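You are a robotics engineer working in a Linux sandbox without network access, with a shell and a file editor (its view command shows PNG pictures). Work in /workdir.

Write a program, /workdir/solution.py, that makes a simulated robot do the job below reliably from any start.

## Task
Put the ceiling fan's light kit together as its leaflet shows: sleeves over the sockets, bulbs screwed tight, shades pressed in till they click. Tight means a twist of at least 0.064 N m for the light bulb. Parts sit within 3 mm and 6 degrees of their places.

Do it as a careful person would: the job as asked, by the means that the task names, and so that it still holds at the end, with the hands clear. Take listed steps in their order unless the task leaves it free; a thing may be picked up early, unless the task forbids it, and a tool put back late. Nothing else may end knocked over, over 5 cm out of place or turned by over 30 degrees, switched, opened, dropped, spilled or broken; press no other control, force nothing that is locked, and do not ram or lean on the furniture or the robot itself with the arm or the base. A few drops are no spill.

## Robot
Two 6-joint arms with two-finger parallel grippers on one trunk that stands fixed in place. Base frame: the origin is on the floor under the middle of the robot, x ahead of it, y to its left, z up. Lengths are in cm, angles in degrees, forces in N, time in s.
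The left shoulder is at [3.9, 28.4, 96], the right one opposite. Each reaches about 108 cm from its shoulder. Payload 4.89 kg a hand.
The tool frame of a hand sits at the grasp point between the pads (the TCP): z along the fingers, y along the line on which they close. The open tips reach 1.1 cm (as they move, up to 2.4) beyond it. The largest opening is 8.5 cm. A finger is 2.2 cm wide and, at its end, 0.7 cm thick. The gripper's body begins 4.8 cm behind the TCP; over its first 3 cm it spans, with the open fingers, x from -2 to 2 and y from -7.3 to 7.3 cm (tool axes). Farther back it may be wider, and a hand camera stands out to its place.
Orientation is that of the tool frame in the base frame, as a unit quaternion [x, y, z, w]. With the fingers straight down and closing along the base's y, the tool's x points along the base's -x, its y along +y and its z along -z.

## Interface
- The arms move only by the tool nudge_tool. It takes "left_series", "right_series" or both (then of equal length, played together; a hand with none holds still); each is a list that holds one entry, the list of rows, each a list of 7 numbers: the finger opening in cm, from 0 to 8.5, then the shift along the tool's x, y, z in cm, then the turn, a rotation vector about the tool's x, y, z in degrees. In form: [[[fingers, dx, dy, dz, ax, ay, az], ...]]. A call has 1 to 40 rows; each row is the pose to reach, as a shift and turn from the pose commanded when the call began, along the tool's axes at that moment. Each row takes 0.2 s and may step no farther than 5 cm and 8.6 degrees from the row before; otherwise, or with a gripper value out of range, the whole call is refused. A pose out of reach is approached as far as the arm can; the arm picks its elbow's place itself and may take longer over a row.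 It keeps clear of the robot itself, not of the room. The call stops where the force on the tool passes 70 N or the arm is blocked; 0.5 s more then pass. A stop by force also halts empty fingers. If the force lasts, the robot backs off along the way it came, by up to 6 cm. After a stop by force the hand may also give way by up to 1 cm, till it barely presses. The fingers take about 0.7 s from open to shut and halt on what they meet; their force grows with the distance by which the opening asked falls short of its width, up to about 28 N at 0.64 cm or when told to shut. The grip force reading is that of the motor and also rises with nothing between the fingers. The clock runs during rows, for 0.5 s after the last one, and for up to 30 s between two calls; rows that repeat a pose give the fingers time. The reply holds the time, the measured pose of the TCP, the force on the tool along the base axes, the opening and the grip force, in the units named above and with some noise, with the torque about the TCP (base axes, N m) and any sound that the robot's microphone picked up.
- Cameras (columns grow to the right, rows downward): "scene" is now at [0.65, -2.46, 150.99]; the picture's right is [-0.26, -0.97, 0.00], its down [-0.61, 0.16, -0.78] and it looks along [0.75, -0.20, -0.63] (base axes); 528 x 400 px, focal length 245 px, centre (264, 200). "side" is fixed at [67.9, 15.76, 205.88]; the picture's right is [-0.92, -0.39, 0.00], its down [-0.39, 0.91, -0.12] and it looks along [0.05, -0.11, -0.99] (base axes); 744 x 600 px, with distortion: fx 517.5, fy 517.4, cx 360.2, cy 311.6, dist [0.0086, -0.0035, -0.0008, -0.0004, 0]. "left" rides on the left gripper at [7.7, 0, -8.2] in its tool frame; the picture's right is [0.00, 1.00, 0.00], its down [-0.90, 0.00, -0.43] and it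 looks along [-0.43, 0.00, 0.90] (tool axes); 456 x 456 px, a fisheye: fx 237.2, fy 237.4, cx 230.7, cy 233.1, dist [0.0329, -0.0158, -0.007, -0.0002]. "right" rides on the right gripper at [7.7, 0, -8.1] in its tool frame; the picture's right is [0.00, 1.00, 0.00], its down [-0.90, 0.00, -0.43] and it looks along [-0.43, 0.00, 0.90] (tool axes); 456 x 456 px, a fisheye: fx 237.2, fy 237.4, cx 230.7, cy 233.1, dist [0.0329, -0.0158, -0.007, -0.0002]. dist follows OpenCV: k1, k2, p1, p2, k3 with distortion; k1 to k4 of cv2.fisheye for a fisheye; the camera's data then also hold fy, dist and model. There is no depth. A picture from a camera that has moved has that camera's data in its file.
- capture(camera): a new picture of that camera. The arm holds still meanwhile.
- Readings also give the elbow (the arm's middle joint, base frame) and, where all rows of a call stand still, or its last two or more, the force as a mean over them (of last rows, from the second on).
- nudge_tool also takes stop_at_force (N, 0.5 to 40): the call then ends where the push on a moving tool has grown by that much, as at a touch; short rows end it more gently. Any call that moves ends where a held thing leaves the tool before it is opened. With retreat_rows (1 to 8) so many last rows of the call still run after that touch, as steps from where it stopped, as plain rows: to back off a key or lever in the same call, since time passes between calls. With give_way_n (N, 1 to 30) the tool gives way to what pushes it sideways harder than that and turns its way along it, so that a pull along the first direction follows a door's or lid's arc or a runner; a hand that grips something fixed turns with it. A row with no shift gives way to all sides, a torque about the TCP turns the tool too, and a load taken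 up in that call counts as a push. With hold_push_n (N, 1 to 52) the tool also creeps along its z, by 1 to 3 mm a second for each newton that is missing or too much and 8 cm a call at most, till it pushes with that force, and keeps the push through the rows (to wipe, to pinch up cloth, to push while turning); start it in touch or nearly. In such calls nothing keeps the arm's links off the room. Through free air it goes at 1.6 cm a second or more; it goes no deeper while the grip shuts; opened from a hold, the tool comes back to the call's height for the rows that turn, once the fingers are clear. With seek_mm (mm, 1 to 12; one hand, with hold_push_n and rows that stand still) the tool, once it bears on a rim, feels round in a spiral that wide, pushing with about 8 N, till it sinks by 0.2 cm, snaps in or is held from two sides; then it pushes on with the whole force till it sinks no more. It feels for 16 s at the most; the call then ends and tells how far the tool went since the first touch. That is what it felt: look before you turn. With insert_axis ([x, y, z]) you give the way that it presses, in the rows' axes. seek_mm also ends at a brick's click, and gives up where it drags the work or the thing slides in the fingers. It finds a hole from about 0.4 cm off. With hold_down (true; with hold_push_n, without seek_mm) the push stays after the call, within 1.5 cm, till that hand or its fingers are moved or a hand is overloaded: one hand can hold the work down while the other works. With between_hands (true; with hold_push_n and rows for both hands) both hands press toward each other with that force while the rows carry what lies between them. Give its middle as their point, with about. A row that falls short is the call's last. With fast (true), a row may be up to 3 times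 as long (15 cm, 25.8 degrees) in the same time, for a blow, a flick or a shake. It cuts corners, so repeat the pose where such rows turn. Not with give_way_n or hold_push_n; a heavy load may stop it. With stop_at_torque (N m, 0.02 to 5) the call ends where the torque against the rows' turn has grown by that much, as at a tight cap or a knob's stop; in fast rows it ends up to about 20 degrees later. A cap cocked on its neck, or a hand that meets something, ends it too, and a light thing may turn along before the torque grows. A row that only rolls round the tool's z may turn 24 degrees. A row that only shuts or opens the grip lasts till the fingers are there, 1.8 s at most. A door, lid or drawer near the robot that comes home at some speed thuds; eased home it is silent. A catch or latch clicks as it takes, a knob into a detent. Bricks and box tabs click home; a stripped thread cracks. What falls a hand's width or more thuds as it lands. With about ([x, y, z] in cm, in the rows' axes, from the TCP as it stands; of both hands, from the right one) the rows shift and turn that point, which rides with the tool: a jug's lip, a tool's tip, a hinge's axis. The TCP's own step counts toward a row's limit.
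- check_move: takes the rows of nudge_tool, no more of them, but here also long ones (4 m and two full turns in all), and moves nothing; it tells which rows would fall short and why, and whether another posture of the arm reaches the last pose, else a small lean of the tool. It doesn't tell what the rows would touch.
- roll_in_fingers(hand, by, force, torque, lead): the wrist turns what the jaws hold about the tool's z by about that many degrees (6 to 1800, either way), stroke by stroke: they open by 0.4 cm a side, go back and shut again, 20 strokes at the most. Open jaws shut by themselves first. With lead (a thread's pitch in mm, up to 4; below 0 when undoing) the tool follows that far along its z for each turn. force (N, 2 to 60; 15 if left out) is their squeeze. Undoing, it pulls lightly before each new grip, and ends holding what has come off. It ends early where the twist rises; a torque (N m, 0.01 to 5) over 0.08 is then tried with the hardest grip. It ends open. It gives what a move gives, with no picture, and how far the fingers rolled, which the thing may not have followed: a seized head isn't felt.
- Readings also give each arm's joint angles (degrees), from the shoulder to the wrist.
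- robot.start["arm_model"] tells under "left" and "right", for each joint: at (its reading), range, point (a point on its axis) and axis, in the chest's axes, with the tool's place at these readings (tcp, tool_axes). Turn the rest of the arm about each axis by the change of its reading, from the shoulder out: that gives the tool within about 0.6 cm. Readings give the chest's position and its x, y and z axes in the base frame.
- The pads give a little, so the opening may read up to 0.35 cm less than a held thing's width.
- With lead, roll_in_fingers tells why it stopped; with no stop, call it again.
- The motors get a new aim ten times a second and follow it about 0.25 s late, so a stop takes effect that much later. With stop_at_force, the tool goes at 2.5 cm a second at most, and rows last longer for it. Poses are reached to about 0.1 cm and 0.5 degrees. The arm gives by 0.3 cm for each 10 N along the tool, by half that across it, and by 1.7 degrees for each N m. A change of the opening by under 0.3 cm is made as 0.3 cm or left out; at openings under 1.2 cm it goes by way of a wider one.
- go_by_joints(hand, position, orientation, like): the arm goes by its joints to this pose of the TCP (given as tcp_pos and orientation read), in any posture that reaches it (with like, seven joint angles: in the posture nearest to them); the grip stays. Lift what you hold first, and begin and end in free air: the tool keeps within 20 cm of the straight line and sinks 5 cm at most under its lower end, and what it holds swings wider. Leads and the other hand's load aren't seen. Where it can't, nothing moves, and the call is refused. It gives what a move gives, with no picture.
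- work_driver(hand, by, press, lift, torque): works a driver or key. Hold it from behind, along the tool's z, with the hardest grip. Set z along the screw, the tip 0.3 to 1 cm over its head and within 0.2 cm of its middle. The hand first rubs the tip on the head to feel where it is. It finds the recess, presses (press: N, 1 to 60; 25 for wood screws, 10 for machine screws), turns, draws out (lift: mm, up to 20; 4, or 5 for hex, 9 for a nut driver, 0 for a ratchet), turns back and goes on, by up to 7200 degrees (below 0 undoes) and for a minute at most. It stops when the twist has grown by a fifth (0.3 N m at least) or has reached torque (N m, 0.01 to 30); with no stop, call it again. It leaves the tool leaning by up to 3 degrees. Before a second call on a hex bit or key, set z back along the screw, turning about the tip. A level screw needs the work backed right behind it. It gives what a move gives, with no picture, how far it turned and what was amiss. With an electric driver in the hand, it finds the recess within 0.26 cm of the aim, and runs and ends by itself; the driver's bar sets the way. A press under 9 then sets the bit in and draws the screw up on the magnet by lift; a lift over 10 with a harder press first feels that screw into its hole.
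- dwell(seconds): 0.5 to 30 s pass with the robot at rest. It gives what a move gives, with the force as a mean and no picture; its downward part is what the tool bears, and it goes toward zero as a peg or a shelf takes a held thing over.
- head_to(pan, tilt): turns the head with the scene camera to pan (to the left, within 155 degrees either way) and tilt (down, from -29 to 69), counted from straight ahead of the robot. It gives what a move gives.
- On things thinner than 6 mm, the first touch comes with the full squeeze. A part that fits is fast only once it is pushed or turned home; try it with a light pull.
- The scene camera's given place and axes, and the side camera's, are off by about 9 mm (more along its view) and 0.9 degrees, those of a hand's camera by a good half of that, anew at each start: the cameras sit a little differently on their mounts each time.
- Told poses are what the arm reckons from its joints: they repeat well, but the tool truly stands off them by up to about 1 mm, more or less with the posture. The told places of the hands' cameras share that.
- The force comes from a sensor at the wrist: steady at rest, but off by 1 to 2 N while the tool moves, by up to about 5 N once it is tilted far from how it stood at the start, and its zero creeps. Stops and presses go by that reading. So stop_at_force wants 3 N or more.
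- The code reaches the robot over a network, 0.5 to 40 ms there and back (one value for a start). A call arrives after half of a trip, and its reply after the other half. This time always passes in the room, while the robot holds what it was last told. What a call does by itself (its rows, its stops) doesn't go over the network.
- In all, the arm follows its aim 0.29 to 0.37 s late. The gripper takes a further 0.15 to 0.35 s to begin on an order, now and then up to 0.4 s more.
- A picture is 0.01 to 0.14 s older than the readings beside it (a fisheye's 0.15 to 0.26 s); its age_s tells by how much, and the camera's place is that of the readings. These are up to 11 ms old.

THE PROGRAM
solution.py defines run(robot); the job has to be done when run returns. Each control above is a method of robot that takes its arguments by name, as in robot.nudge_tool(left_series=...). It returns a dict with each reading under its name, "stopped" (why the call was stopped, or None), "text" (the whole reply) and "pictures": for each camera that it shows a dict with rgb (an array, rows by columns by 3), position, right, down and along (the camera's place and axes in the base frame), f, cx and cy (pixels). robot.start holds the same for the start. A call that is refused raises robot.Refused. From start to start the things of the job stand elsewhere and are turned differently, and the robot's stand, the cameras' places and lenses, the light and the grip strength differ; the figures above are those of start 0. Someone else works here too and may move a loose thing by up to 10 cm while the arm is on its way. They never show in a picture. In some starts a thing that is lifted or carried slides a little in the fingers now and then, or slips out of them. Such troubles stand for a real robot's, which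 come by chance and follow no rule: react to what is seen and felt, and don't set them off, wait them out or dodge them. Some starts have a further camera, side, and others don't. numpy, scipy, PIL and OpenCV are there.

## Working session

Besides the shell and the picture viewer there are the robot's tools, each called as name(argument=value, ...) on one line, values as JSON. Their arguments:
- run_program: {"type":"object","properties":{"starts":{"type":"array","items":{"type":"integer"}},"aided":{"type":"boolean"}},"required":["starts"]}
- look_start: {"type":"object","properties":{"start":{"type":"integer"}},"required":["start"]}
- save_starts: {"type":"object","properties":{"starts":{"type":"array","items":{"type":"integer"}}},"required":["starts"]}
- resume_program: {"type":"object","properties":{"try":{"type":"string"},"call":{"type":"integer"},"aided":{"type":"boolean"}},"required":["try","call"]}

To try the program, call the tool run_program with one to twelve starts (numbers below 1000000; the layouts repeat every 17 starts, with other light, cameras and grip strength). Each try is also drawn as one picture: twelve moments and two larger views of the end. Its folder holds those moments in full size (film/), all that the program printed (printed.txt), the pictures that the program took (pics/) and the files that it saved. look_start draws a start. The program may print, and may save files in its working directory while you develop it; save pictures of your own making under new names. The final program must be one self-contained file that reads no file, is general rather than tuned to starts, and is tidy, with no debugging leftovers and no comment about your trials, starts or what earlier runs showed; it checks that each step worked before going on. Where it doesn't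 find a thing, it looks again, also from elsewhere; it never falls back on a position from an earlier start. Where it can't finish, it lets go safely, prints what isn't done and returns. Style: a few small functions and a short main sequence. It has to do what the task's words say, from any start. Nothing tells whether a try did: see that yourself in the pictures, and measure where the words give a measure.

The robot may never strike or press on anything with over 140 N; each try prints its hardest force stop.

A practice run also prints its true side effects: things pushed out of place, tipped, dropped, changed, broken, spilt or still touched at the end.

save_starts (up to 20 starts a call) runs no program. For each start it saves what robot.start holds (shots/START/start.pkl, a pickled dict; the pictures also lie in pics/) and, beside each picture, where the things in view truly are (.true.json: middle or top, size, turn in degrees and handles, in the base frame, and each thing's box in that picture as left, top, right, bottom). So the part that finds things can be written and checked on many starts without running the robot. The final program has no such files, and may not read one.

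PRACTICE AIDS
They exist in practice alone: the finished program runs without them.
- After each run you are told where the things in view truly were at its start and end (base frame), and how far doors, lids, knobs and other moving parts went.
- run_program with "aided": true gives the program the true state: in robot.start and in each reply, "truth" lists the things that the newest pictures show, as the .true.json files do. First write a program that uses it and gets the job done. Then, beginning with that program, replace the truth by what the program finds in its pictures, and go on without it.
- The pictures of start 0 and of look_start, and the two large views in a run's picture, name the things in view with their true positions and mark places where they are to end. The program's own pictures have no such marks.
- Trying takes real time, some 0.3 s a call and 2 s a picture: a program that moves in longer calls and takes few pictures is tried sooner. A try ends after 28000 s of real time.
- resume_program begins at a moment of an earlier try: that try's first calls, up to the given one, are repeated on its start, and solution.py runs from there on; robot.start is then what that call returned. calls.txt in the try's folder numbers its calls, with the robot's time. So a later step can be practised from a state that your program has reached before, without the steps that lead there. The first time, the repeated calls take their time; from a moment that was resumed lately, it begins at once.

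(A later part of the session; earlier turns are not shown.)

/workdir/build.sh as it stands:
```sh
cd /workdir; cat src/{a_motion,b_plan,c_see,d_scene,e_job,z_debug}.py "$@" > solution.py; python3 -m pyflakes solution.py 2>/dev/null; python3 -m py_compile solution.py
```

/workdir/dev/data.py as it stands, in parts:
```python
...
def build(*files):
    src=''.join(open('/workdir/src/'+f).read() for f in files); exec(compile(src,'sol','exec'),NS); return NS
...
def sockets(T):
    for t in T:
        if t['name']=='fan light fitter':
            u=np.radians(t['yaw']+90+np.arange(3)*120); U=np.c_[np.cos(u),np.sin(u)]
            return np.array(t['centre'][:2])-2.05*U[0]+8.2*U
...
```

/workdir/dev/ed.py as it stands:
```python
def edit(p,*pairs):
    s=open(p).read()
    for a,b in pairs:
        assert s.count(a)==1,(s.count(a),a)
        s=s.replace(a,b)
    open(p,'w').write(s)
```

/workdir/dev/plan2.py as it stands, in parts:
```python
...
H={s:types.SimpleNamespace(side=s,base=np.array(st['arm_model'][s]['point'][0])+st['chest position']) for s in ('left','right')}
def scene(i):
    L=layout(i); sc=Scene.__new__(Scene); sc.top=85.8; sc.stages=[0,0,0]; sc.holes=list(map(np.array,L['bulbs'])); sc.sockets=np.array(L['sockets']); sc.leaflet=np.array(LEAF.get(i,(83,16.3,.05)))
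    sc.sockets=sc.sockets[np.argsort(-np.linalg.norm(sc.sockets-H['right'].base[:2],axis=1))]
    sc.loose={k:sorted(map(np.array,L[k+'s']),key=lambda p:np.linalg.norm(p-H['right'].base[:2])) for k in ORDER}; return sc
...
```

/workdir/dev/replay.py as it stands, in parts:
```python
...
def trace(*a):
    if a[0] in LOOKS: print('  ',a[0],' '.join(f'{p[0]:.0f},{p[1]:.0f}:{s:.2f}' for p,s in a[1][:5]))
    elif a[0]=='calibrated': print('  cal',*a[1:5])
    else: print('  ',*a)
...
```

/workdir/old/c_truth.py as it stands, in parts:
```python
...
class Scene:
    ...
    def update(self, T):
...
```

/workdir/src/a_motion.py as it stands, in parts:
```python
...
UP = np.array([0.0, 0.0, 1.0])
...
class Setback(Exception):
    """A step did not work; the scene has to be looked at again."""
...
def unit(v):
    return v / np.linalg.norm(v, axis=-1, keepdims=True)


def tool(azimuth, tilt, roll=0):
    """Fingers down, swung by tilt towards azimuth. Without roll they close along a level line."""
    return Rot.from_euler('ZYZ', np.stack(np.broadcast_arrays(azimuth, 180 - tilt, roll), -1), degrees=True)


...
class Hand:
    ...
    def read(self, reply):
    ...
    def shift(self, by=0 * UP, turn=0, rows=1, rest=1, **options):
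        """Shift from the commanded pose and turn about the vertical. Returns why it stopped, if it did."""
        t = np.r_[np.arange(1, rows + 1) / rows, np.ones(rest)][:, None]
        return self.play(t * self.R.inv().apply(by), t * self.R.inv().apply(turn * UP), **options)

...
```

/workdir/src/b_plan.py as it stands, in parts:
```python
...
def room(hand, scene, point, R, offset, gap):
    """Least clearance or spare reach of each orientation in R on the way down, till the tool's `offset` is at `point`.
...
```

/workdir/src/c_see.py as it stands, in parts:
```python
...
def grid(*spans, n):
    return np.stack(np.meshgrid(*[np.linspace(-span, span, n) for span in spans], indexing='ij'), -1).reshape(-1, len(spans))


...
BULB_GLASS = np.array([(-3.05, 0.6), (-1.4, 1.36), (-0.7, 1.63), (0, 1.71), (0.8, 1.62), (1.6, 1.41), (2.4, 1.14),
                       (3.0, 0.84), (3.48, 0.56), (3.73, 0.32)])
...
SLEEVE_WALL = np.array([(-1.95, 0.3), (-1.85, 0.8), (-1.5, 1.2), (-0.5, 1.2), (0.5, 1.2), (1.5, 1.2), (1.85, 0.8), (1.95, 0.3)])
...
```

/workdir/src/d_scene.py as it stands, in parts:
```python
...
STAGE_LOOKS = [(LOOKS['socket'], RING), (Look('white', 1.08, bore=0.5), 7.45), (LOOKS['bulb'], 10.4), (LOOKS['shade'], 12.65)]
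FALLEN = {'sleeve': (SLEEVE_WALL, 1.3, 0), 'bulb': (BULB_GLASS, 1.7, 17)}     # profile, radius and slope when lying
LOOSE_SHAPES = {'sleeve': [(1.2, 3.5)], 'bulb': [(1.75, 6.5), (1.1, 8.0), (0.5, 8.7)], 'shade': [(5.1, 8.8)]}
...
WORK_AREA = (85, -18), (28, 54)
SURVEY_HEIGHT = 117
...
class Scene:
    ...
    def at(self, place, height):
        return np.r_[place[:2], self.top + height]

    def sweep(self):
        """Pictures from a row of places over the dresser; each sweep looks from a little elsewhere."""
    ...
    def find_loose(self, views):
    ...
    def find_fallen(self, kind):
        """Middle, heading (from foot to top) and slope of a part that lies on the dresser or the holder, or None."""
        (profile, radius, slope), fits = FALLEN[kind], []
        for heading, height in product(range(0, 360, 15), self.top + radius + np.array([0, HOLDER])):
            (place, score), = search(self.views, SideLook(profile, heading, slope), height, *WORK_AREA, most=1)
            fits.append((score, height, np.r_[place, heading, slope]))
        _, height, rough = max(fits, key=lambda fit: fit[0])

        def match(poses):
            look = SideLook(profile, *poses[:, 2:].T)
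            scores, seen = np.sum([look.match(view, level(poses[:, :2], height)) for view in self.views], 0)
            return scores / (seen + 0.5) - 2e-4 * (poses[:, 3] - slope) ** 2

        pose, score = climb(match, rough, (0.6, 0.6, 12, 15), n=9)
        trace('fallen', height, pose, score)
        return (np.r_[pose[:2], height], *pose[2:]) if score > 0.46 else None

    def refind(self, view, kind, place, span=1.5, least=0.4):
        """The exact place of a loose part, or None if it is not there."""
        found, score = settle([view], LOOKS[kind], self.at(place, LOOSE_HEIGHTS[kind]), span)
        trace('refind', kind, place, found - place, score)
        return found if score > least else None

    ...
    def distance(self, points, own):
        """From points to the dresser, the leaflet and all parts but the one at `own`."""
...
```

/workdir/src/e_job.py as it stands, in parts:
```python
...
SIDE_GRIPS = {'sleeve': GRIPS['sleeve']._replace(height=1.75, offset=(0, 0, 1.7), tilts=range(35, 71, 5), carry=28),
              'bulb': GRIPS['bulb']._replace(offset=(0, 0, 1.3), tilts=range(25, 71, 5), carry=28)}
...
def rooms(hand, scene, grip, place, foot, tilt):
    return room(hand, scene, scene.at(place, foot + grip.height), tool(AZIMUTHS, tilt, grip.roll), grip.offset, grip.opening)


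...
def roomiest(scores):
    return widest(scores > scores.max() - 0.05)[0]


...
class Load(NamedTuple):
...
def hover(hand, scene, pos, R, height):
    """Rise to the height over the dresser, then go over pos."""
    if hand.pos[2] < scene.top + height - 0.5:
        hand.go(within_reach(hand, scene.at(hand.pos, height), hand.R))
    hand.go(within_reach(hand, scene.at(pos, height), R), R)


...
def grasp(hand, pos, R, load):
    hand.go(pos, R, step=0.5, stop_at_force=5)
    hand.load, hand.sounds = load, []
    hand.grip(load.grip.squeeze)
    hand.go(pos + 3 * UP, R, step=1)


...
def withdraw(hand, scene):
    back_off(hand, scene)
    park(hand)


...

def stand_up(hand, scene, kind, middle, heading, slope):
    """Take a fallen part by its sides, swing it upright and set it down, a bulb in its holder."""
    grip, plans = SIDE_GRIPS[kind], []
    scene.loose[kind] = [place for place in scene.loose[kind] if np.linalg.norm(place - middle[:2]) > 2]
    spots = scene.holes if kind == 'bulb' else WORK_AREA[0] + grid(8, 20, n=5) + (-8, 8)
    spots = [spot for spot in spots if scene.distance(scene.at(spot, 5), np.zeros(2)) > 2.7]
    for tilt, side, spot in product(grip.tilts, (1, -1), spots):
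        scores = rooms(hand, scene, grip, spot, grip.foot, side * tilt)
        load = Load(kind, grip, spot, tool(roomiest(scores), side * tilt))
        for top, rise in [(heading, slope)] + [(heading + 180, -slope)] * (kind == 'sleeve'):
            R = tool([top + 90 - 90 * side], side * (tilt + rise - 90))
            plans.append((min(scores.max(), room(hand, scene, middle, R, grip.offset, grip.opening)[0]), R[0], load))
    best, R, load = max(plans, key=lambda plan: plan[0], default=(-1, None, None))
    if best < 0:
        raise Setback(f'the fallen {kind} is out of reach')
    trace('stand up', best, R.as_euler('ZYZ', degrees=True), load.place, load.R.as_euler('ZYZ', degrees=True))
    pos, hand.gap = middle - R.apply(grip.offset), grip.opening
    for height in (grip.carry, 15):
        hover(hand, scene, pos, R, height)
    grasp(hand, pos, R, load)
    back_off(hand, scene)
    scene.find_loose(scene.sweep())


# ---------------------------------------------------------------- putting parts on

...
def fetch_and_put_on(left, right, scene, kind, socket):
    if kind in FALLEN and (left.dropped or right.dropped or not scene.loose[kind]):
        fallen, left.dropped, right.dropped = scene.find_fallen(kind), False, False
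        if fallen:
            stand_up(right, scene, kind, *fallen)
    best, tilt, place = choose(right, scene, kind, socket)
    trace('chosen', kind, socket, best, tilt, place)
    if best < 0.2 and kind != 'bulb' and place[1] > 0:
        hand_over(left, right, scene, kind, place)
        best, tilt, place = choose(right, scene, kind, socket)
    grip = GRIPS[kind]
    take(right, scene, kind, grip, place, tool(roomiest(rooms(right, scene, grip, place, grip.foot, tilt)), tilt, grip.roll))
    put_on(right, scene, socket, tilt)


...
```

```bash
cd /workdir; for s in 2 6; do echo == $s; sed -n '/chosen bulb 0/,$p' runs/047_start$s/log.txt | grep -vE 'sweep|screw_bulb|creep|stroke|>> shade|>> leaflet|caught' | grep -E -A1 '^>> (fallen|stand up|chosen|bulb|refind|lowered)|stand_up|set_down|line_up/shift' | grep -v '^--' | cut -c1-200 | head -90; done
```

```text
== 2
>> chosen bulb 0 1.30 10 [69.90 -1.02]
124 t263 r take/hover/go [69.74 -1.01 106.76] zyz [ -3 170  -1] F [ 0.4 -0.6  0.2] tw 0.00 w 4.96 
>> refind bulb [69.90 -1.02] [-0.01 -0.04] 0.84
126 t266 r fetch_and_put_on/take/go [69.81 -1.00 94.57] zyz [ -3 170  -1] F [-0.2 -0.7  0.5] tw 0.00 w 4.96 
>> refind bulb [69.89 -1.06] [-0.02 -0.02] 0.64
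128 t268 r take/grasp/go [69.76 -0.99 91.57] zyz [ -1 170   1] F [ 0.  -0.5  0. ] tw -0.02 w 4.96 
134 t283 r put_on/line_up/shift [79.89 10.01 91.79] zyz [ -3 170  -1] F [-0.5 -0.8  0.3] tw -0.01 w 8.0 
       t bulb [80.0, 10.0, 89.8] 0
>> bulb (([83.00 -1.50], 0.61), ([76.50 -1.25], 0.59), ([80.00 9.50], 0.45), ([93.25 -19.50], 0.28), ([97.25 -37.75], 0.27), ([87.50 -54.50], 0.24), ([96.00 -40.75], 0.23), ([79.75 -24.50], 0.22))
>> sleeve ()
>> fallen 89.73 [80.32 10.86 266.00 19.82] 0.43
>> chosen bulb 0 1.30 10 [76.45 -1.21]
154 t344 r take/hover/go [76.29 -1.21 106.75] zyz [ -1 170   0] F [ 0.1 -0.4  0. ] tw -0.01 w 5.0 
>> refind bulb [76.45 -1.21] [-0.08 -0.04] 0.83
156 t347 r fetch_and_put_on/take/go [76.18 -1.30 94.51] zyz [ -1 170   0] F [ 0.2 -0.5  0. ] tw -0.01 w 5.0 
>> refind bulb [76.37 -1.24] [0.10 0.04] 0.54
158 t350 r take/grasp/go [76.22 -1.21 91.56] zyz [ -3 170  -1] F [-0.2 -0.6  0.1] tw -0.01 w 5.0 
>> lowered 7.04 6.90 stopped in row 12 (right hand): the force on the tool changed by as much as was asked; the commanded pose now lies on the row's line, as far along as the tool got
       sleeve [92.9, -19.5, 91.5] 0 t bulb [92.9, -19.4, 96.7] 0
>> chosen bulb 1 1.30 0 [82.92 -1.45]
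250 t569 r take/hover/go [79.60 -3.19 106.88] zyz [ 52 180  38] F [ 0.2  0.  -0.2] tw -0.01 w 5.0 
>> refind bulb [82.92 -1.45] [-0.02 0.01] 0.78
252 t572 r fetch_and_put_on/take/go [82.86 -1.47 94.47] zyz [161 180 146] F [-0.3 -0.2  0.3] tw -0.02 w 5.0 
>> refind bulb [82.90 -1.44] [0.01 0.02] 0.77
254 t574 r take/grasp/go [82.89 -1.49 91.54] zyz [-101  180 -116] F [-0.1 -0.5  0.5] tw -0.03 w 5.0 
260 t589 r put_on/line_up/shift [74.02 -15.98 91.76] zyz [-11 180 -26] F [ 0.5 -0.6  0.4] tw -0.01 w 8.0 
       t bulb [74.5, -17.9, 89.6] 23
>> bulb (([79.75 9.50], 0.45), ([97.25 -38.25], 0.26), ([82.75 -10.00], 0.25), ([87.50 -54.25], 0.23), ([79.75 -24.00], 0.22), ([74.50 -19.00], 0.20), ([72.75 -42.00], 0.20), ([84.00 16.00], 0.19))
>> sleeve ()
>> fallen 87.53 [75.04 -19.11 285.93 13.58] 0.67
>> stand up 1.14 [105.93 173.58 -180.00] [69.90 -1.02] [0.00 110.00 0.00]
280 t649 r stand_up/hover/go [75.04 -19.22 113.79] zyz [105 174 180] F [-0.1 -0.8  0.2] tw 0.01 w 5.0 
281 t651 r stand_up/hover/go [75.09 -19.25 100.80] zyz [104 174 178] F [-0.3 -0.5  0.4] tw -0.01 w 5.0 
       t bulb [74.9, -18.8, 87.4] 73
282 t657 r stand_up/grasp/go [75.07 -19.27 88.90] zyz [ 108  173 -178] F [-0.4 -0.4 -0.1] tw 0.00 w 5.0 
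       t bulb [74.9, -18.8, 87.4] 73
284 t661 r stand_up/grasp/go [75.06 -19.24 91.75] zyz [ 108  173 -178] F [-0.3 -0.5 -0.5] tw 0.00 w 3.48 
       t bulb [74.9, -18.8, 90.2] 73
285 t664 r set_down/hover/go [74.97 -19.21 113.88] zyz [106 173 180] F [ 0.1 -0.2 -0.8] tw 0.02 w 3.48 
286 t668 r set_down/hover/go [68.58 -0.99 113.77] zyz [  0 110   0] F [ 0.6 -2.3 -0.8] tw -0.02 w 3.48 
287 t677 r back_off/set_down/shift [68.60 -1.04 93.67] zyz [  0 110   0] F [ 0.5 -1.7 -0.7] tw -0.01 w 3.48 
       t bulb [70.0, -1.0, 92.9] 4
288 t680 r set_down/lower/shift [68.57 -1.02 91.39] zyz [  0 110   0] F [ 1.  -2.   0.6] tw -0.02 w 3.48  the force on the tool changed by as much as was asked; the commanded pose now lies on the row'
       t bulb [69.9, -1.0, 90.6] 3
>> lowered 1.02 0.80 stopped in row 15 (right hand): the force on the tool changed by as much as was asked; the commanded pose now lies on the row's line, as far along as the tool got
289 t682 r let_go/grip/shift [68.57 -1.02 91.39] zyz [  0 110   0] F [ 0.5 -2.2 -0.6] tw -0.02 w 5.04 
290 t684 r set_down/let_go/shift [64.86 -1.08 92.78] zyz [  0 110   0] F [ 1.3 -2.  -1.1] tw -0.01 w 5.04 
291 t685 r back_off/hover/go [64.92 -1.08 101.83] zyz [  0 110   0] F [ 0.7 -1.5 -0.9] tw -0.03 w 5.04 
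>> bulb (([70.00 -1.25], 0.55), ([80.00 9.50], 0.43), ([96.75 15.50], 0.25), ([79.75 -24.25], 0.25), ([87.50 -54.75], 0.24), ([97.25 -37.00], 0.23), ([96.75 -40.00], 0.23), ([81.00 -56.75], 0.22))
>> sleeve ()
>> chosen bulb 1 1.30 0 [70.09 -1.16]
308 t718 r take/hover/go [70.08 -1.08 106.90] zyz [-173  180  173] F [ 0.5 -0.5  0.2] tw 0.01 w 5.04 
>> refind bulb [70.09 -1.16] [-0.01 0.00] 0.79
310 t721 r fetch_and_put_on/take/go [70.08 -1.19 94.50] zyz [-172  180  172] F [0.  0.1 0.8] tw -0.01 w 5.04 
>> refind bulb [70.09 -1.15] [0.04 0.03] 0.72
312 t723 r take/grasp/go [70.13 -1.20 91.61] zyz [ 52 180  38] F [ 0.2 -0.5  0.5] tw 0.00 w 5.04 
>> lowered 7.06 6.90 stopped in row 11 (right hand): the force on the tool changed by as much as was asked; the commanded pose now lies on the row's line, as far along as the tool got
       sleeve [82.6, -10.2, 91.5] 0 t bulb [82.6, -10.1, 96.7] 0
== 6
>> chosen bulb 0 1.30 5 [73.66 -1.72]
109 t227 r take/hover/go [73.48 -1.65 106.82] zyz [  0 175   0] F [-0.4  0.3 -0.3] tw -0.00 w 4.99 
>> refind bulb [73.66 -1.72] [0.02 -0.01] 0.80
111 t230 r fetch_and_put_on/take/go [73.66 -1.73 94.46] zyz [  0 175   0] F [-0.2  0.  -0.1] tw 0.00 w 4.99 
>> refind bulb [73.68 -1.73] [0.03 0.01] 0.73
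113 t232 r take/grasp/go [73.60 -1.76 91.48] zyz [  0 175   0] F [-0.6  0.5  0. ] tw -0.02 w 4.99 
119 t247 r put_on/line_up/shift [75.92 10.01 91.72] zyz [ -4 175  -4] F [-0.6  0.1 -0.3] tw -0.00 w 8.03 
       t bulb [76.0, 10.0, 89.8] 0
>> bulb (([80.25 -1.75], 0.56), ([86.75 -1.50], 0.55), ([76.00 9.75], 0.51), ([90.25 -19.50], 0.30), ([94.75 -56.00], 0.27), ([78.00 -26.25], 0.25), ([78.00 -12.00], 0.23), ([82.50 16.00], 0.21))
>> sleeve ()
>> fallen 89.69 [76.05 11.33 291.18 13.99] 0.46
>> chosen bulb 0 1.30 5 [80.20 -1.65]
139 t308 r take/hover/go [80.13 -1.61 106.82] zyz [  2 175   1] F [-0.1  0.2 -0.5] tw -0.00 w 5.06 
>> refind bulb [80.20 -1.65] [-0.05 -0.05] 0.78
141 t311 r fetch_and_put_on/take/go [80.18 -1.71 94.58] zyz [  3 175   2] F [-0.4  0.9  0.2] tw 0.01 w 5.06 
>> refind bulb [80.15 -1.70] [0.01 0.02] 0.73
143 t313 r take/grasp/go [80.11 -1.75 91.40] zyz [  3 175   2] F [0.  0.8 0.2] tw -0.01 w 5.06 
>> lowered 7.00 6.90 stopped in row 11 (right hand): the force on the tool changed by as much as was asked; the commanded pose now lies on the row's line, as far along as the tool got
       sleeve [90.1, -19.5, 91.5] 0 t bulb [90.1, -19.6, 96.7] 0
>> chosen bulb 1 1.30 0 [75.94 9.67]
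233 t509 r take/hover/go [72.92 7.52 106.76] zyz [143 180 127] F [-0.8  0.2  0.2] tw -0.00 w 4.99 
>> refind bulb [75.94 9.67] [-0.21 0.20] 0.69
235 t512 r fetch_and_put_on/take/go [75.79 9.87 94.51] zyz [-64 180 -79] F [-0.2 -0.4  0. ] tw -0.02 w 4.99 
>> refind bulb [75.72 9.87] [0.03 0.08] 0.49
237 t514 r take/grasp/go [75.73 9.84 91.47] zyz [161 180 146] F [-0.6 -0.1  0.6] tw -0.02 w 4.96 
243 t528 r put_on/line_up/shift [76.02 9.91 91.74] zyz [161 180 146] F [-0.6 -0.4  0.3] tw -0.01 w 8.06 
       t bulb [76.9, 8.3, 89.3] 33
>> bulb (([86.75 -1.50], 0.55), ([77.75 -26.25], 0.29), ([94.50 -57.00], 0.25), ([88.50 -59.50], 0.24), ([78.75 -11.50], 0.24), ([99.50 -43.25], 0.22), ([77.25 5.50], 0.22), ([72.50 -41.75], 0.22))
>> sleeve ()
>> fallen 87.49 [77.23 7.60 291.48 11.91] 0.70
>> stand up 1.13 [111.48 171.91 0.00] [73.71 -1.70] [-71.25 110.00 -180.00]
263 t588 r stand_up/hover/go [72.08 3.80 113.51] zyz [112 172   1] F [-0.5 -0.7  0.7] tw -0.02 w 5.06 
264 t590 r stand_up/hover/go [77.19 7.36 100.82] zyz [112 172   1] F [-0.5 -0.6  0.2] tw -0.04 w 5.06 
       t bulb [77.1, 7.7, 87.4] 73
265 t596 r stand_up/grasp/go [77.30 7.48 88.79] zyz [109 172  -2] F [-0.6 -0.6  0.4] tw -0.02 w 5.06 
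       t bulb [77.1, 7.7, 87.4] 73
267 t600 r stand_up/grasp/go [77.31 7.42 91.73] zyz [114 172   3] F [-0.4 -0.4 -0.2] tw -0.00 w 3.49 
       t bulb [77.2, 7.7, 90.3] 73
268 t602 r set_down/hover/go [71.78 3.69 113.77] zyz [114 172   3] F [-0.2 -0.5  0. ] tw -0.01 w 3.49 
269 t606 r set_down/hover/go [68.65 -3.39 113.79] zyz [ -71  110 -180] F [-1.2  3.3  0.4] tw 0.02 w 3.49 
270 t615 r back_off/set_down/shift [73.31 -0.58 93.65] zyz [ -71  110 -180] F [-1.6  2.7  1. ] tw 0.04 w 3.49 
       t bulb [73.8, -1.9, 93.0] 6
271 t617 r set_down/lower/shift [73.30 -0.59 92.59] zyz [ -71  110 -180] F [-1.1  2.5  1.8] tw 0.03 w 3.49  the force on the tool changed by as much as was asked; the commanded pose now lies on the ro
       t bulb [73.8, -1.9, 91.9] 6
272 t625 r set_down/lower/shift [72.99 -0.57 91.27] zyz [ -71  110 -180] F [-1.2  2.8  2.1] tw 0.03 w 3.49  it sank and bears again, or is held from two sides; the commanded pose is now the measured o
       t bulb [73.5, -1.9, 90.6] 7
>> lowered 0.94 0.80 stopped in row 2 (right hand): it sank and bears again, or is held from two sides; the commanded pose is now the measured one
273 t626 r let_go/grip/shift [72.99 -0.57 91.27] zyz [ -71  110 -180] F [-1.4  2.4  1. ] tw 0.03 w 4.99 
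274 t628 r set_down/let_go/shift [71.80 3.02 92.60] zyz [ -71  110 -180] F [-1.3  2.4  1. ] tw 0.03 w 4.99 
275 t629 r back_off/hover/go [69.01 1.13 101.80] zyz [ -71  110 -180] F [-1.9  2.8  0.6] tw 0.05 w 4.99 
>> bulb (([86.75 -1.75], 0.59), ([73.75 -2.00], 0.52), ([96.25 15.00], 0.28), ([94.75 -55.75], 0.28), ([77.75 -26.00], 0.26), ([78.75 -11.75], 0.23), ([72.00 -41.25], 0.22), ([88.50 14.75], 0.19))
>> sleeve ()
>> chosen bulb 1 1.30 0 [73.81 -2.06]
292 t662 r take/hover/go [73.74 -2.00 106.76] zyz [-109  180 -124] F [-0.8 -0.9  0.5] tw -0.02 w 4.99 
>> refind bulb [73.81 -2.06] [-0.04 -0.09] 0.78
294 t665 r fetch_and_put_on/take/go [73.78 -2.13 94.47] zyz [ 98 180  82] F [-0.6 -0.8  0.4] tw -0.01 w 4.99 
>> refind bulb [73.77 -2.15] [-0.02 0.07] 0.66
296 t667 r take/grasp/go [73.79 -2.16 91.53] zyz [ 98 180  82] F [-0.5 -0.5  0.5] tw -0.01 w 4.99 
>> lowered 7.06 6.90 None
       sleeve [78.1, -11.8, 91.5] 0 t bulb [78.1, -11.8, 96.7] 0
```

```bash
cd /workdir; cat dev/fallen.py; grep -h '>> fallen' runs/04[4-7]*/log.txt
```

```text
import sys,re,time; sys.path.insert(0,'dev')
from data import *
globals().update(build('a_motion.py','b_plan.py','c_see.py','d_scene.py'))
NS['trace']=lambda *a: print('   ',a[0],round(float(a[1]),2),a[2],round(float(a[3]),2),flush=True)
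for arg in sys.argv[1:]:
    run,first,kind=arg.split(':'); run='runs/'+run
    l=[l for l in open(run+'/log.txt') if l.startswith('>> calibrated')][0]
    F=[f for f in sorted(glob.glob(run+'/*sweep.pkl')) if int(f.split('/')[-1][:3])>=int(first)][:6]
    mount=load(sorted(glob.glob(run+'/*.pkl'))[-1])['mount']
    sc=Scene(None); sc.top=np.mean([float(x.split()[2]) for x in re.findall(r'\[([^\[\]]*)\]',l)[2:]])-RING; sc.views=[view(f,mount) for f in F]
    T={(t['name'][-6:],tuple(t['centre']),t['yaw'],t['tilt']) for v in sc.views for t in v.d['truth'] or [] if 8<t.get('tilt',0)<170 and 'leaf' not in t['name']}
    t=time.time(); print(arg,round(sc.top,2),T); sc.find_fallen(kind); print('    ',round(time.time()-t),'s')
>> fallen ((0.53, 165, [79.25 12.25]), (0.53, 345, [79.25 12.25])) 0.61 45 [72.50 12.00]
>> fallen [72.60 11.99] 41 0.76
>> fallen ((0.34, 15, [100.00 18.50]), (0.34, 195, [100.00 18.50])) 0.49 165 [79.25 12.25]
>> fallen [79.24 12.18] 167 0.56
>> fallen ((0.24, 0, [89.25 17.25]), (0.24, 180, [89.25 17.25])) 0.34 15 [99.50 17.75]
>> fallen [99.38 17.61] 11 0.39
>> fallen ((0.25, 0, [88.00 17.25]), (0.25, 180, [88.00 17.25])) 0.33 15 [99.50 17.50]
>> fallen [99.49 17.49] 9 0.38
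>> fallen ((0.26, 0, [87.75 17.00]), (0.26, 180, [87.75 17.00])) 0.33 15 [99.50 17.50]
>> fallen [99.54 17.40] 13 0.37
>> fallen ((0.25, 0, [84.25 17.25]), (0.25, 180, [84.25 17.25])) 0.33 15 [99.50 17.50]
>> fallen [99.49 17.52] 13 0.38
>> fallen ((0.25, 0, [88.25 17.25]), (0.25, 180, [88.25 17.25])) 0.34 15 [99.50 17.50]
>> fallen [99.42 17.62] 11 0.39
>> fallen ((0.25, 0, [88.00 17.25]), (0.25, 180, [88.00 17.25])) 0.33 15 [99.75 17.50]
>> fallen [99.62 17.54] 11 0.38
>> fallen 87.05 [77.42 10.25 5.53 1.44] 0.53
>> fallen 87.05 [78.95 21.25 137.47 9.08] 0.61
>> fallen 87.05 [78.89 21.24 138.59 7.83] 0.62
>> fallen 87.05 [78.64 21.60 128.93 0.00] 0.55
>> fallen 87.14 [74.32 7.54 117.86 -5.32] 0.51
>> fallen 87.14 [99.30 6.01 20.93 2.82] 0.61
>> fallen 87.54 [99.99 18.13 289.08 14.08] 0.42
>> fallen 87.54 [99.99 18.13 289.08 14.08] 0.42
>> fallen 87.54 [100.07 18.75 287.41 10.84] 0.38
>> fallen 87.54 [99.95 18.00 290.95 18.40] 0.43
>> fallen 87.54 [98.47 17.67 335.59 14.83] 0.43
>> fallen 87.54 [99.83 18.23 291.95 19.00] 0.40
>> fallen 87.54 [100.19 17.89 285.79 16.94] 0.42
>> fallen 89.73 [80.32 10.86 266.00 19.82] 0.43
>> fallen 87.53 [75.04 -19.11 285.93 13.58] 0.67
>> fallen 89.69 [76.05 11.33 291.18 13.99] 0.46
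>> fallen 87.49 [77.23 7.60 291.48 11.91] 0.70
```

```bash
cd /workdir; grep -n -E 'chosen bulb|>> fallen|picture .*sweep' runs/044_start1/log.txt | sed -n '/chosen bulb/,$p' | cut -c1-120 | head -30; ls runs/044_start1 | grep sweep | tail -40 | tr '\n' ' '
```

```text
365:>> chosen bulb 0 1.30 5 [75.41 4.76]
578:>> chosen bulb 1 1.30 5 [81.85 4.20]
602:356 picture 356_survey_sweep
604:358 picture 358_survey_sweep
606:360 picture 360_survey_sweep
608:362 picture 362_survey_sweep
610:364 picture 364_survey_sweep
612:366 picture 366_survey_sweep
619:>> chosen bulb 1 1.30 0 [78.56 4.64]
649:385 picture 385_survey_sweep
651:387 picture 387_survey_sweep
653:389 picture 389_survey_sweep
655:391 picture 391_survey_sweep
657:393 picture 393_survey_sweep
659:395 picture 395_survey_sweep
666:>> chosen bulb 1 1.30 0 [78.53 4.05]
696:414 picture 414_survey_sweep
698:416 picture 416_survey_sweep
700:418 picture 418_survey_sweep
702:420 picture 420_survey_sweep
704:422 picture 422_survey_sweep
706:424 picture 424_survey_sweep
713:>> chosen bulb 1 1.30 0 [78.71 3.19]
743:443 picture 443_survey_sweep
745:445 picture 445_survey_sweep
747:447 picture 447_survey_sweep
749:449 picture 449_survey_sweep
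751:451 picture 451_survey_sweep
753:453 picture 453_survey_sweep
760:>> chosen bulb 1 1.30 0 [78.83 2.39]
138_find_fallen_sweep.pkl 140_find_fallen_sweep.pkl 142_find_fallen_sweep.pkl 144_find_fallen_sweep.pkl 181_find_fallen_sweep.pkl 183_find_fallen_sweep.pkl 185_find_fallen_sweep.pkl 187_find_fallen_sweep.pkl 189_find_fallen_sweep.pkl 191_find_fallen_sweep.pkl 356_survey_sweep.pkl 358_survey_sweep.pkl 360_survey_sweep.pkl 362_survey_sweep.pkl 364_survey_sweep.pkl 366_survey_sweep.pkl 385_survey_sweep.pkl 387_survey_sweep.pkl 389_survey_sweep.pkl 391_survey_sweep.pkl 393_survey_sweep.pkl 395_survey_sweep.pkl 414_survey_sweep.pkl 416_survey_sweep.pkl 418_survey_sweep.pkl 420_survey_sweep.pkl 422_survey_sweep.pkl 424_survey_sweep.pkl 443_survey_sweep.pkl 445_survey_sweep.pkl 447_survey_sweep.pkl 449_survey_sweep.pkl 451_survey_sweep.pkl 453_survey_sweep.pkl 472_survey_sweep.pkl 474_survey_sweep.pkl 476_survey_sweep.pkl 478_survey_sweep.pkl 480_survey_sweep.pkl 482_survey_sweep.pkl 
```

```bash
cd /workdir; (timeout 560 python3 dev/fallen.py 044_start1:356:bulb > /tmp/f1.txt 2>&1 & timeout 560 python3 dev/fallen.py 044_start1:443:bulb > /tmp/f2.txt 2>&1; wait); cat /tmp/f1.txt /tmp/f2.txt
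```

```text
044_start1:356:bulb 85.77 {('t bulb', (78.6, 5.5, 89.6), 7.0, 73)}
    fallen 89.67 [78.43  6.   96.07 14.59] 0.76
     231 s
044_start1:443:bulb 85.77 {('t bulb', (78.9, 3.3, 89.6), 7.0, 72)}
    fallen 89.67 [78.73  3.8  97.88 13.33] 0.75
     232 s
```

```bash
cd /workdir; cat dev/fall.py dev/plan2.py; cat dev/ed.py
```

```text
import sys,time; sys.path.insert(0,'dev')
from plan2 import *
import plan2
globals().update(build('a_motion.py','b_plan.py','c_see.py','d_scene.py','e_job.py')); plan2.Scene=Scene
rng=np.random.default_rng(0); hand=H['right']
for kind,swing,height,off,gap in (('sleeve',90,1.35,1.8,3.6),('bulb',73,1.75,1.5,4.8)):
    res=[]
    for k in range(68):
        sc=scene(k%17); own=sc.loose[kind].pop(rng.integers(3))
        if kind=='bulb': sc.loose['sleeve']=[]; sc.stages=[1,1,1]
        while True:
            p=own+rng.uniform(0,1)**2*(sc.sockets[rng.integers(3)]-own)+rng.normal(0,3,2); th=rng.uniform(-180,180)
            if sc.distance(sc.at(p,1.2)[None]+[0,0,2],np.zeros(2))[0]>2.4 and 67<p[0]<101 and (kind!='bulb' or np.linalg.norm(p-own)>5): break
        picks=[]
        for top in ([th,th+180] if kind=='sleeve' else [th]):
            for pv in range(0,56,5):
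                for az,t,up in ((top+180,pv,pv-swing),(top,-pv,swing-pv)):
                    az=(az+180)%360-180
                    if abs(az)<150: picks.append((room(hand,sc,sc.at(p,height),tool([az],t),(0,0,off),gap)[0],up))
        spots=[own] if kind=='bulb' else [np.array([x,y]) for x in (68,73,78,83) for y in (-28,-8,-3,2,12) if sc.distance(sc.at([x,y],4)[None],np.zeros(2))[0]>3.9]
        h=4.9 if kind=='bulb' else 2.2
        put={up:max([room(hand,sc,sc.at(s,h),tool(np.arange(-130,131,10),up),(0,0,off),gap).max() for s in spots] or [-9]) for up in {u for s,u in picks if s>0}}
        best=max([(min(s,put[u]),u) for s,u in picks if s>0] or [(-9,0)]); res.append((best[0],best[1],max(s for s,u in picks),p[0]))
    res=np.array(res); print(kind,'ok',(res[:,0]>0.2).mean().round(2),'pickable',(res[:,2]>0.2).mean().round(2),'ups',np.unique(res[res[:,0]>0.2,1],return_counts=True)); print('  x of unpickable',np.sort(res[res[:,2]<=0.2,3]).round())
import sys,time; sys.path.insert(0,'dev')
from data import *
from lay import layout
globals().update(build('a_motion.py','b_plan.py','c_see.py','d_scene.py'))
LEAF={0:(75.24,17.6,.01),1:(83.3,17.06,.073),2:(84.06,16.47,.04),3:(85.6,16.67,0),4:(82.43,16.07,.094),5:(83.64,16.07,.11),6:(82.53,16.7,.02),7:(84.07,16.76,-.03),8:(77.17,16,0),9:(71.5,18.3,-.12),10:(76.46,18.3,-.08),11:(83.8,16.2,.017),12:(83,16.7,.07)}
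st=load('shots/0/start.pkl')
H={s:types.SimpleNamespace(side=s,base=np.array(st['arm_model'][s]['point'][0])+st['chest position']) for s in ('left','right')}
def scene(i):
    L=layout(i); sc=Scene.__new__(Scene); sc.top=85.8; sc.stages=[0,0,0]; sc.holes=list(map(np.array,L['bulbs'])); sc.sockets=np.array(L['sockets']); sc.leaflet=np.array(LEAF.get(i,(83,16.3,.05)))
    sc.sockets=sc.sockets[np.argsort(-np.linalg.norm(sc.sockets-H['right'].base[:2],axis=1))]
    sc.loose={k:sorted(map(np.array,L[k+'s']),key=lambda p:np.linalg.norm(p-H['right'].base[:2])) for k in ORDER}; return sc
if __name__=='__main__':
  AZ=np.arange(-80,111,2.5)
  for i in range(17):
    sc=scene(i); out=[]
    while sc.loose['sleeve']:
        p=sc.loose['sleeve'][0]; best={}
        for s in H:
            r=np.array([room(H[s],sc,sc.at(p,2.8),tool(AZ,t),[0,0,1.3],4.0) for t in np.arange(0,56,2.5)]); k=np.unravel_index((r-0.01*np.arange(len(r))[:,None]).argmax(),r.shape)
            best[s]=f'{s[0]} {r[k]:.1f} az{AZ[k[1]]:.0f} t{k[0]*2.5:.0f}'
            if s=='left': continue
            if r[k]>1.0: best.pop('left')
        out.append(f'{p.round()} '+' '.join(best.values())); sc.loose['sleeve'].pop(0)
    print(i,' | '.join(out))
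def edit(p,*pairs):
    s=open(p).read()
    for a,b in pairs:
        assert s.count(a)==1,(s.count(a),a)
        s=s.replace(a,b)
    open(p,'w').write(s)
```

```bash
cd /workdir; cp -r src old/src_047; cat > /tmp/e.py <<'EOF'
import sys; sys.path.insert(0,'dev')
from ed import edit
s=open('src/e_job.py').read()
a=s.index('def stand_up('); b=s.index('# ---------------------------------------------------------------- putting parts on')
new='''def plan_stand_up(hand, scene, kind, middle, heading, slope):
    """The roomiest way to take a lying part by its sides and set it down upright: (room, hand, orientation, load)."""
    grip, plans = SIDE_GRIPS[kind], []
    spots = scene.holes if kind == 'bulb' else WORK_AREA[0] + grid(8, 20, n=5) + (-8, 8)
    spots = [spot for spot in spots if scene.distance(scene.at(spot, 5), np.zeros(2)) > 2.7]
    for tilt, side, spot in product(grip.tilts, (1, -1), spots):
        scores = rooms(hand, scene, grip, spot, grip.foot, side * tilt)
        load = Load(kind, grip, spot, tool(roomiest(scores), side * tilt))
        for top, rise in [(heading, slope)] + [(heading + 180, -slope)] * (kind == 'sleeve'):
            R = tool([top + 90 - 90 * side], side * (tilt + rise - 90))
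            plans.append((min(scores.max(), room(hand, scene, middle, R, grip.offset, grip.opening)[0]), hand, R[0], load))
    return max(plans, key=lambda plan: plan[0], default=(-1, hand, None, None))


def stand_up(left, right, scene, kind, middle, *lie):
    """The hand with the room for it stands a fallen part up, a bulb in its holder."""
    scene.loose[kind] = [place for place in scene.loose[kind] if np.linalg.norm(place - middle[:2]) > 2]
    plans = [plan_stand_up(hand, scene, kind, middle, *lie) for hand in (right, left)]
    best, hand, R, load = max(plans, key=lambda plan: min(plan[0], 0.4))
    if best < 0:
        raise Setback(f'the fallen {kind} is out of reach')
    trace('stand up', hand.side, best, R.as_euler('ZYZ', degrees=True), load.place, load.R.as_euler('ZYZ', degrees=True))
    withdraw(right, scene)
    pos, hand.gap = middle - R.apply(load.grip.offset), load.grip.opening
    try:
        for height in (SURVEY_HEIGHT - scene.top, 15):
            hover(hand, scene, pos, R, height)
        grasp(hand, pos, R, load)
    finally:
        withdraw(hand, scene)
    scene.find_loose(scene.sweep())


'''
open('src/e_job.py','w').write(s[:a]+new+s[b:])
edit('src/e_job.py',("stand_up(right, scene, kind, *fallen)","stand_up(left, right, scene, kind, *fallen)"))
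edit('src/d_scene.py',("FALLEN = {'sleeve': (SLEEVE_WALL, 1.3, 0), 'bulb': (BULB_GLASS, 1.7, 17)}     # profile, radius and slope when lying",
 "FALLEN = {'sleeve': (SLEEVE_WALL, 1.3, 0, 0.45), 'bulb': (BULB_GLASS, 1.7, 17, 0.55)}   # profile, radius, slope, least score"),
 ("(profile, radius, slope), fits = FALLEN[kind], []","(profile, radius, slope, least), fits = FALLEN[kind], []"),
 ("if score > 0.46 else None","if score > least else None"))
EOF
python3 /tmp/e.py
cat > dev/fall2.py <<'EOF'
import sys,time; sys.path.insert(0,'dev')
from plan2 import *
import plan2
globals().update(build('a_motion.py','b_plan.py','c_see.py','d_scene.py','e_job.py')); plan2.Scene=Scene
rng=np.random.default_rng(0)
kind=sys.argv[1]; res=[]
if len(sys.argv)>2: SIDE_GRIPS[kind]=SIDE_GRIPS[kind]._replace(opening=float(sys.argv[2]))
t=time.time()
for k in range(51):
    sc=scene(k%17); own=sc.loose[kind].pop(rng.integers(3))
    if kind=='bulb': sc.loose['sleeve']=[]; sc.stages=[1,1,1]
    while True:
        p=own+rng.uniform(0,1)**2*(sc.sockets[rng.integers(3)]-own)+rng.normal(0,4,2); th=rng.uniform(-180,180)
        if sc.distance(sc.at(p,1.2)[None],np.zeros(2))[0]>1.19 and sc.distance(sc.at(p,3.2)[None],np.zeros(2))[0]>2.2 and 67<p[0]<101: break
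    r=[plan_stand_up(H[s],sc,kind,sc.at(p,FALLEN[kind][1]),th,FALLEN[kind][2])[0] for s in ('right','left')]
    res.append([*r,*p])
res=np.array(res); print(kind,sys.argv[2:],'right',(res[:,0]>0).mean().round(2),'either',(res[:,:2].max(1)>0).mean().round(2),round(time.time()-t)); print(res[res[:,:2].max(1)<=0].round(1).tolist())
EOF
(timeout 560 python3 dev/fall2.py sleeve > /tmp/f1.txt 2>&1 & timeout 560 python3 dev/fall2.py bulb > /tmp/f2.txt 2>&1; wait); cat /tmp/f1.txt /tmp/f2.txt
```

```text
sleeve [] right 0.63 either 0.76 522
[[-0.3, -0.3, 84.8, -6.1], [-5.0, -12.9, 100.8, 4.3], [-4.1, -0.8, 96.4, 11.9], [-1.4, -9.4, 87.2, -30.7], [-0.9, -0.9, 84.6, -2.1], [-0.2, -0.2, 87.9, -5.7], [-3.2, -1.0, 99.2, 12.6], [-0.2, -6.1, 94.2, -23.2], [-0.2, -0.2, 84.3, -4.9], [-1.0, -1.0, 88.0, 13.6], [-5.1, -1.3, 94.0, 16.6], [-0.5, -0.5, 83.6, -2.3]]
bulb [] right 0.51 either 0.55 30
[[-0.4, -0.4, 84.7, -1.3], [-2.7, -6.9, 90.2, -3.8], [-1.1, -1.1, 80.3, -7.7], [-0.8, -0.8, 71.6, -15.6], [-0.4, -0.4, 71.2, 6.9], [-0.4, -0.4, 76.7, -7.6], [-0.4, -4.0, 92.5, 4.9], [-8.9, -7.5, 93.7, 1.4], [-5.5, -8.7, 92.1, -2.9], [-1.6, -6.5, 88.0, -6.3], [-10.3, -2.6, 90.5, 10.1], [-2.7, -7.1, 87.8, -1.1], [-0.4, -0.4, 84.7, -0.2], [-0.4, -0.6, 79.5, -3.5], [-0.7, -0.1, 82.4, -4.1], [-2.9, -11.5, 91.1, -10.8], [-0.7, -0.4, 72.7, -6.1], [-6.4, -7.1, 92.4, 0.1], [-3.5, -2.7, 88.7, -0.3], [-0.9, -0.9, 79.4, -7.3], [-3.7, -13.2, 93.4, -11.4], [-0.4, -0.4, 69.3, 1.5], [-0.4, -5.6, 86.9, -6.8]]
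```

```bash
cd /workdir; cat > dev/t24.py <<'EOF'
_line_up, _n = line_up, {}
def line_up(hand, scene, socket, R):
    """Practice only: open the fingers part of the way to the socket, once."""
    kind = hand.load.kind; _n[kind] = _n.get(kind, 0) + 1
    if _n[kind] == 3:
        hover(hand, scene, hand.pos, hand.R, hand.load.grip.carry)
        way = (scene.at(scene.sockets[socket], 0) - hand.pos) * (1 - UP)
        hand.shift(unit(way) * 2, rows=4)
        gap, hand.gap, hand.load = hand.gap, hand.width + 0.5, None
        hand.shift(unit(way) * 2.5, rows=5, rest=6); hand.grip(gap)
        hand.dropped = True
        raise Setback('practice drop')
    _line_up(hand, scene, socket, R)
_install = install
def install(left, right, scene, kind, socket, again):
    if kind != 'sleeve': raise SystemExit
    _install(left, right, scene, kind, socket, again)
_run = run
def run(robot):
    try: _run(robot)
    except SystemExit: print('practice over')
EOF
bash build.sh dev/t24.py
```

```text
(no output)
```

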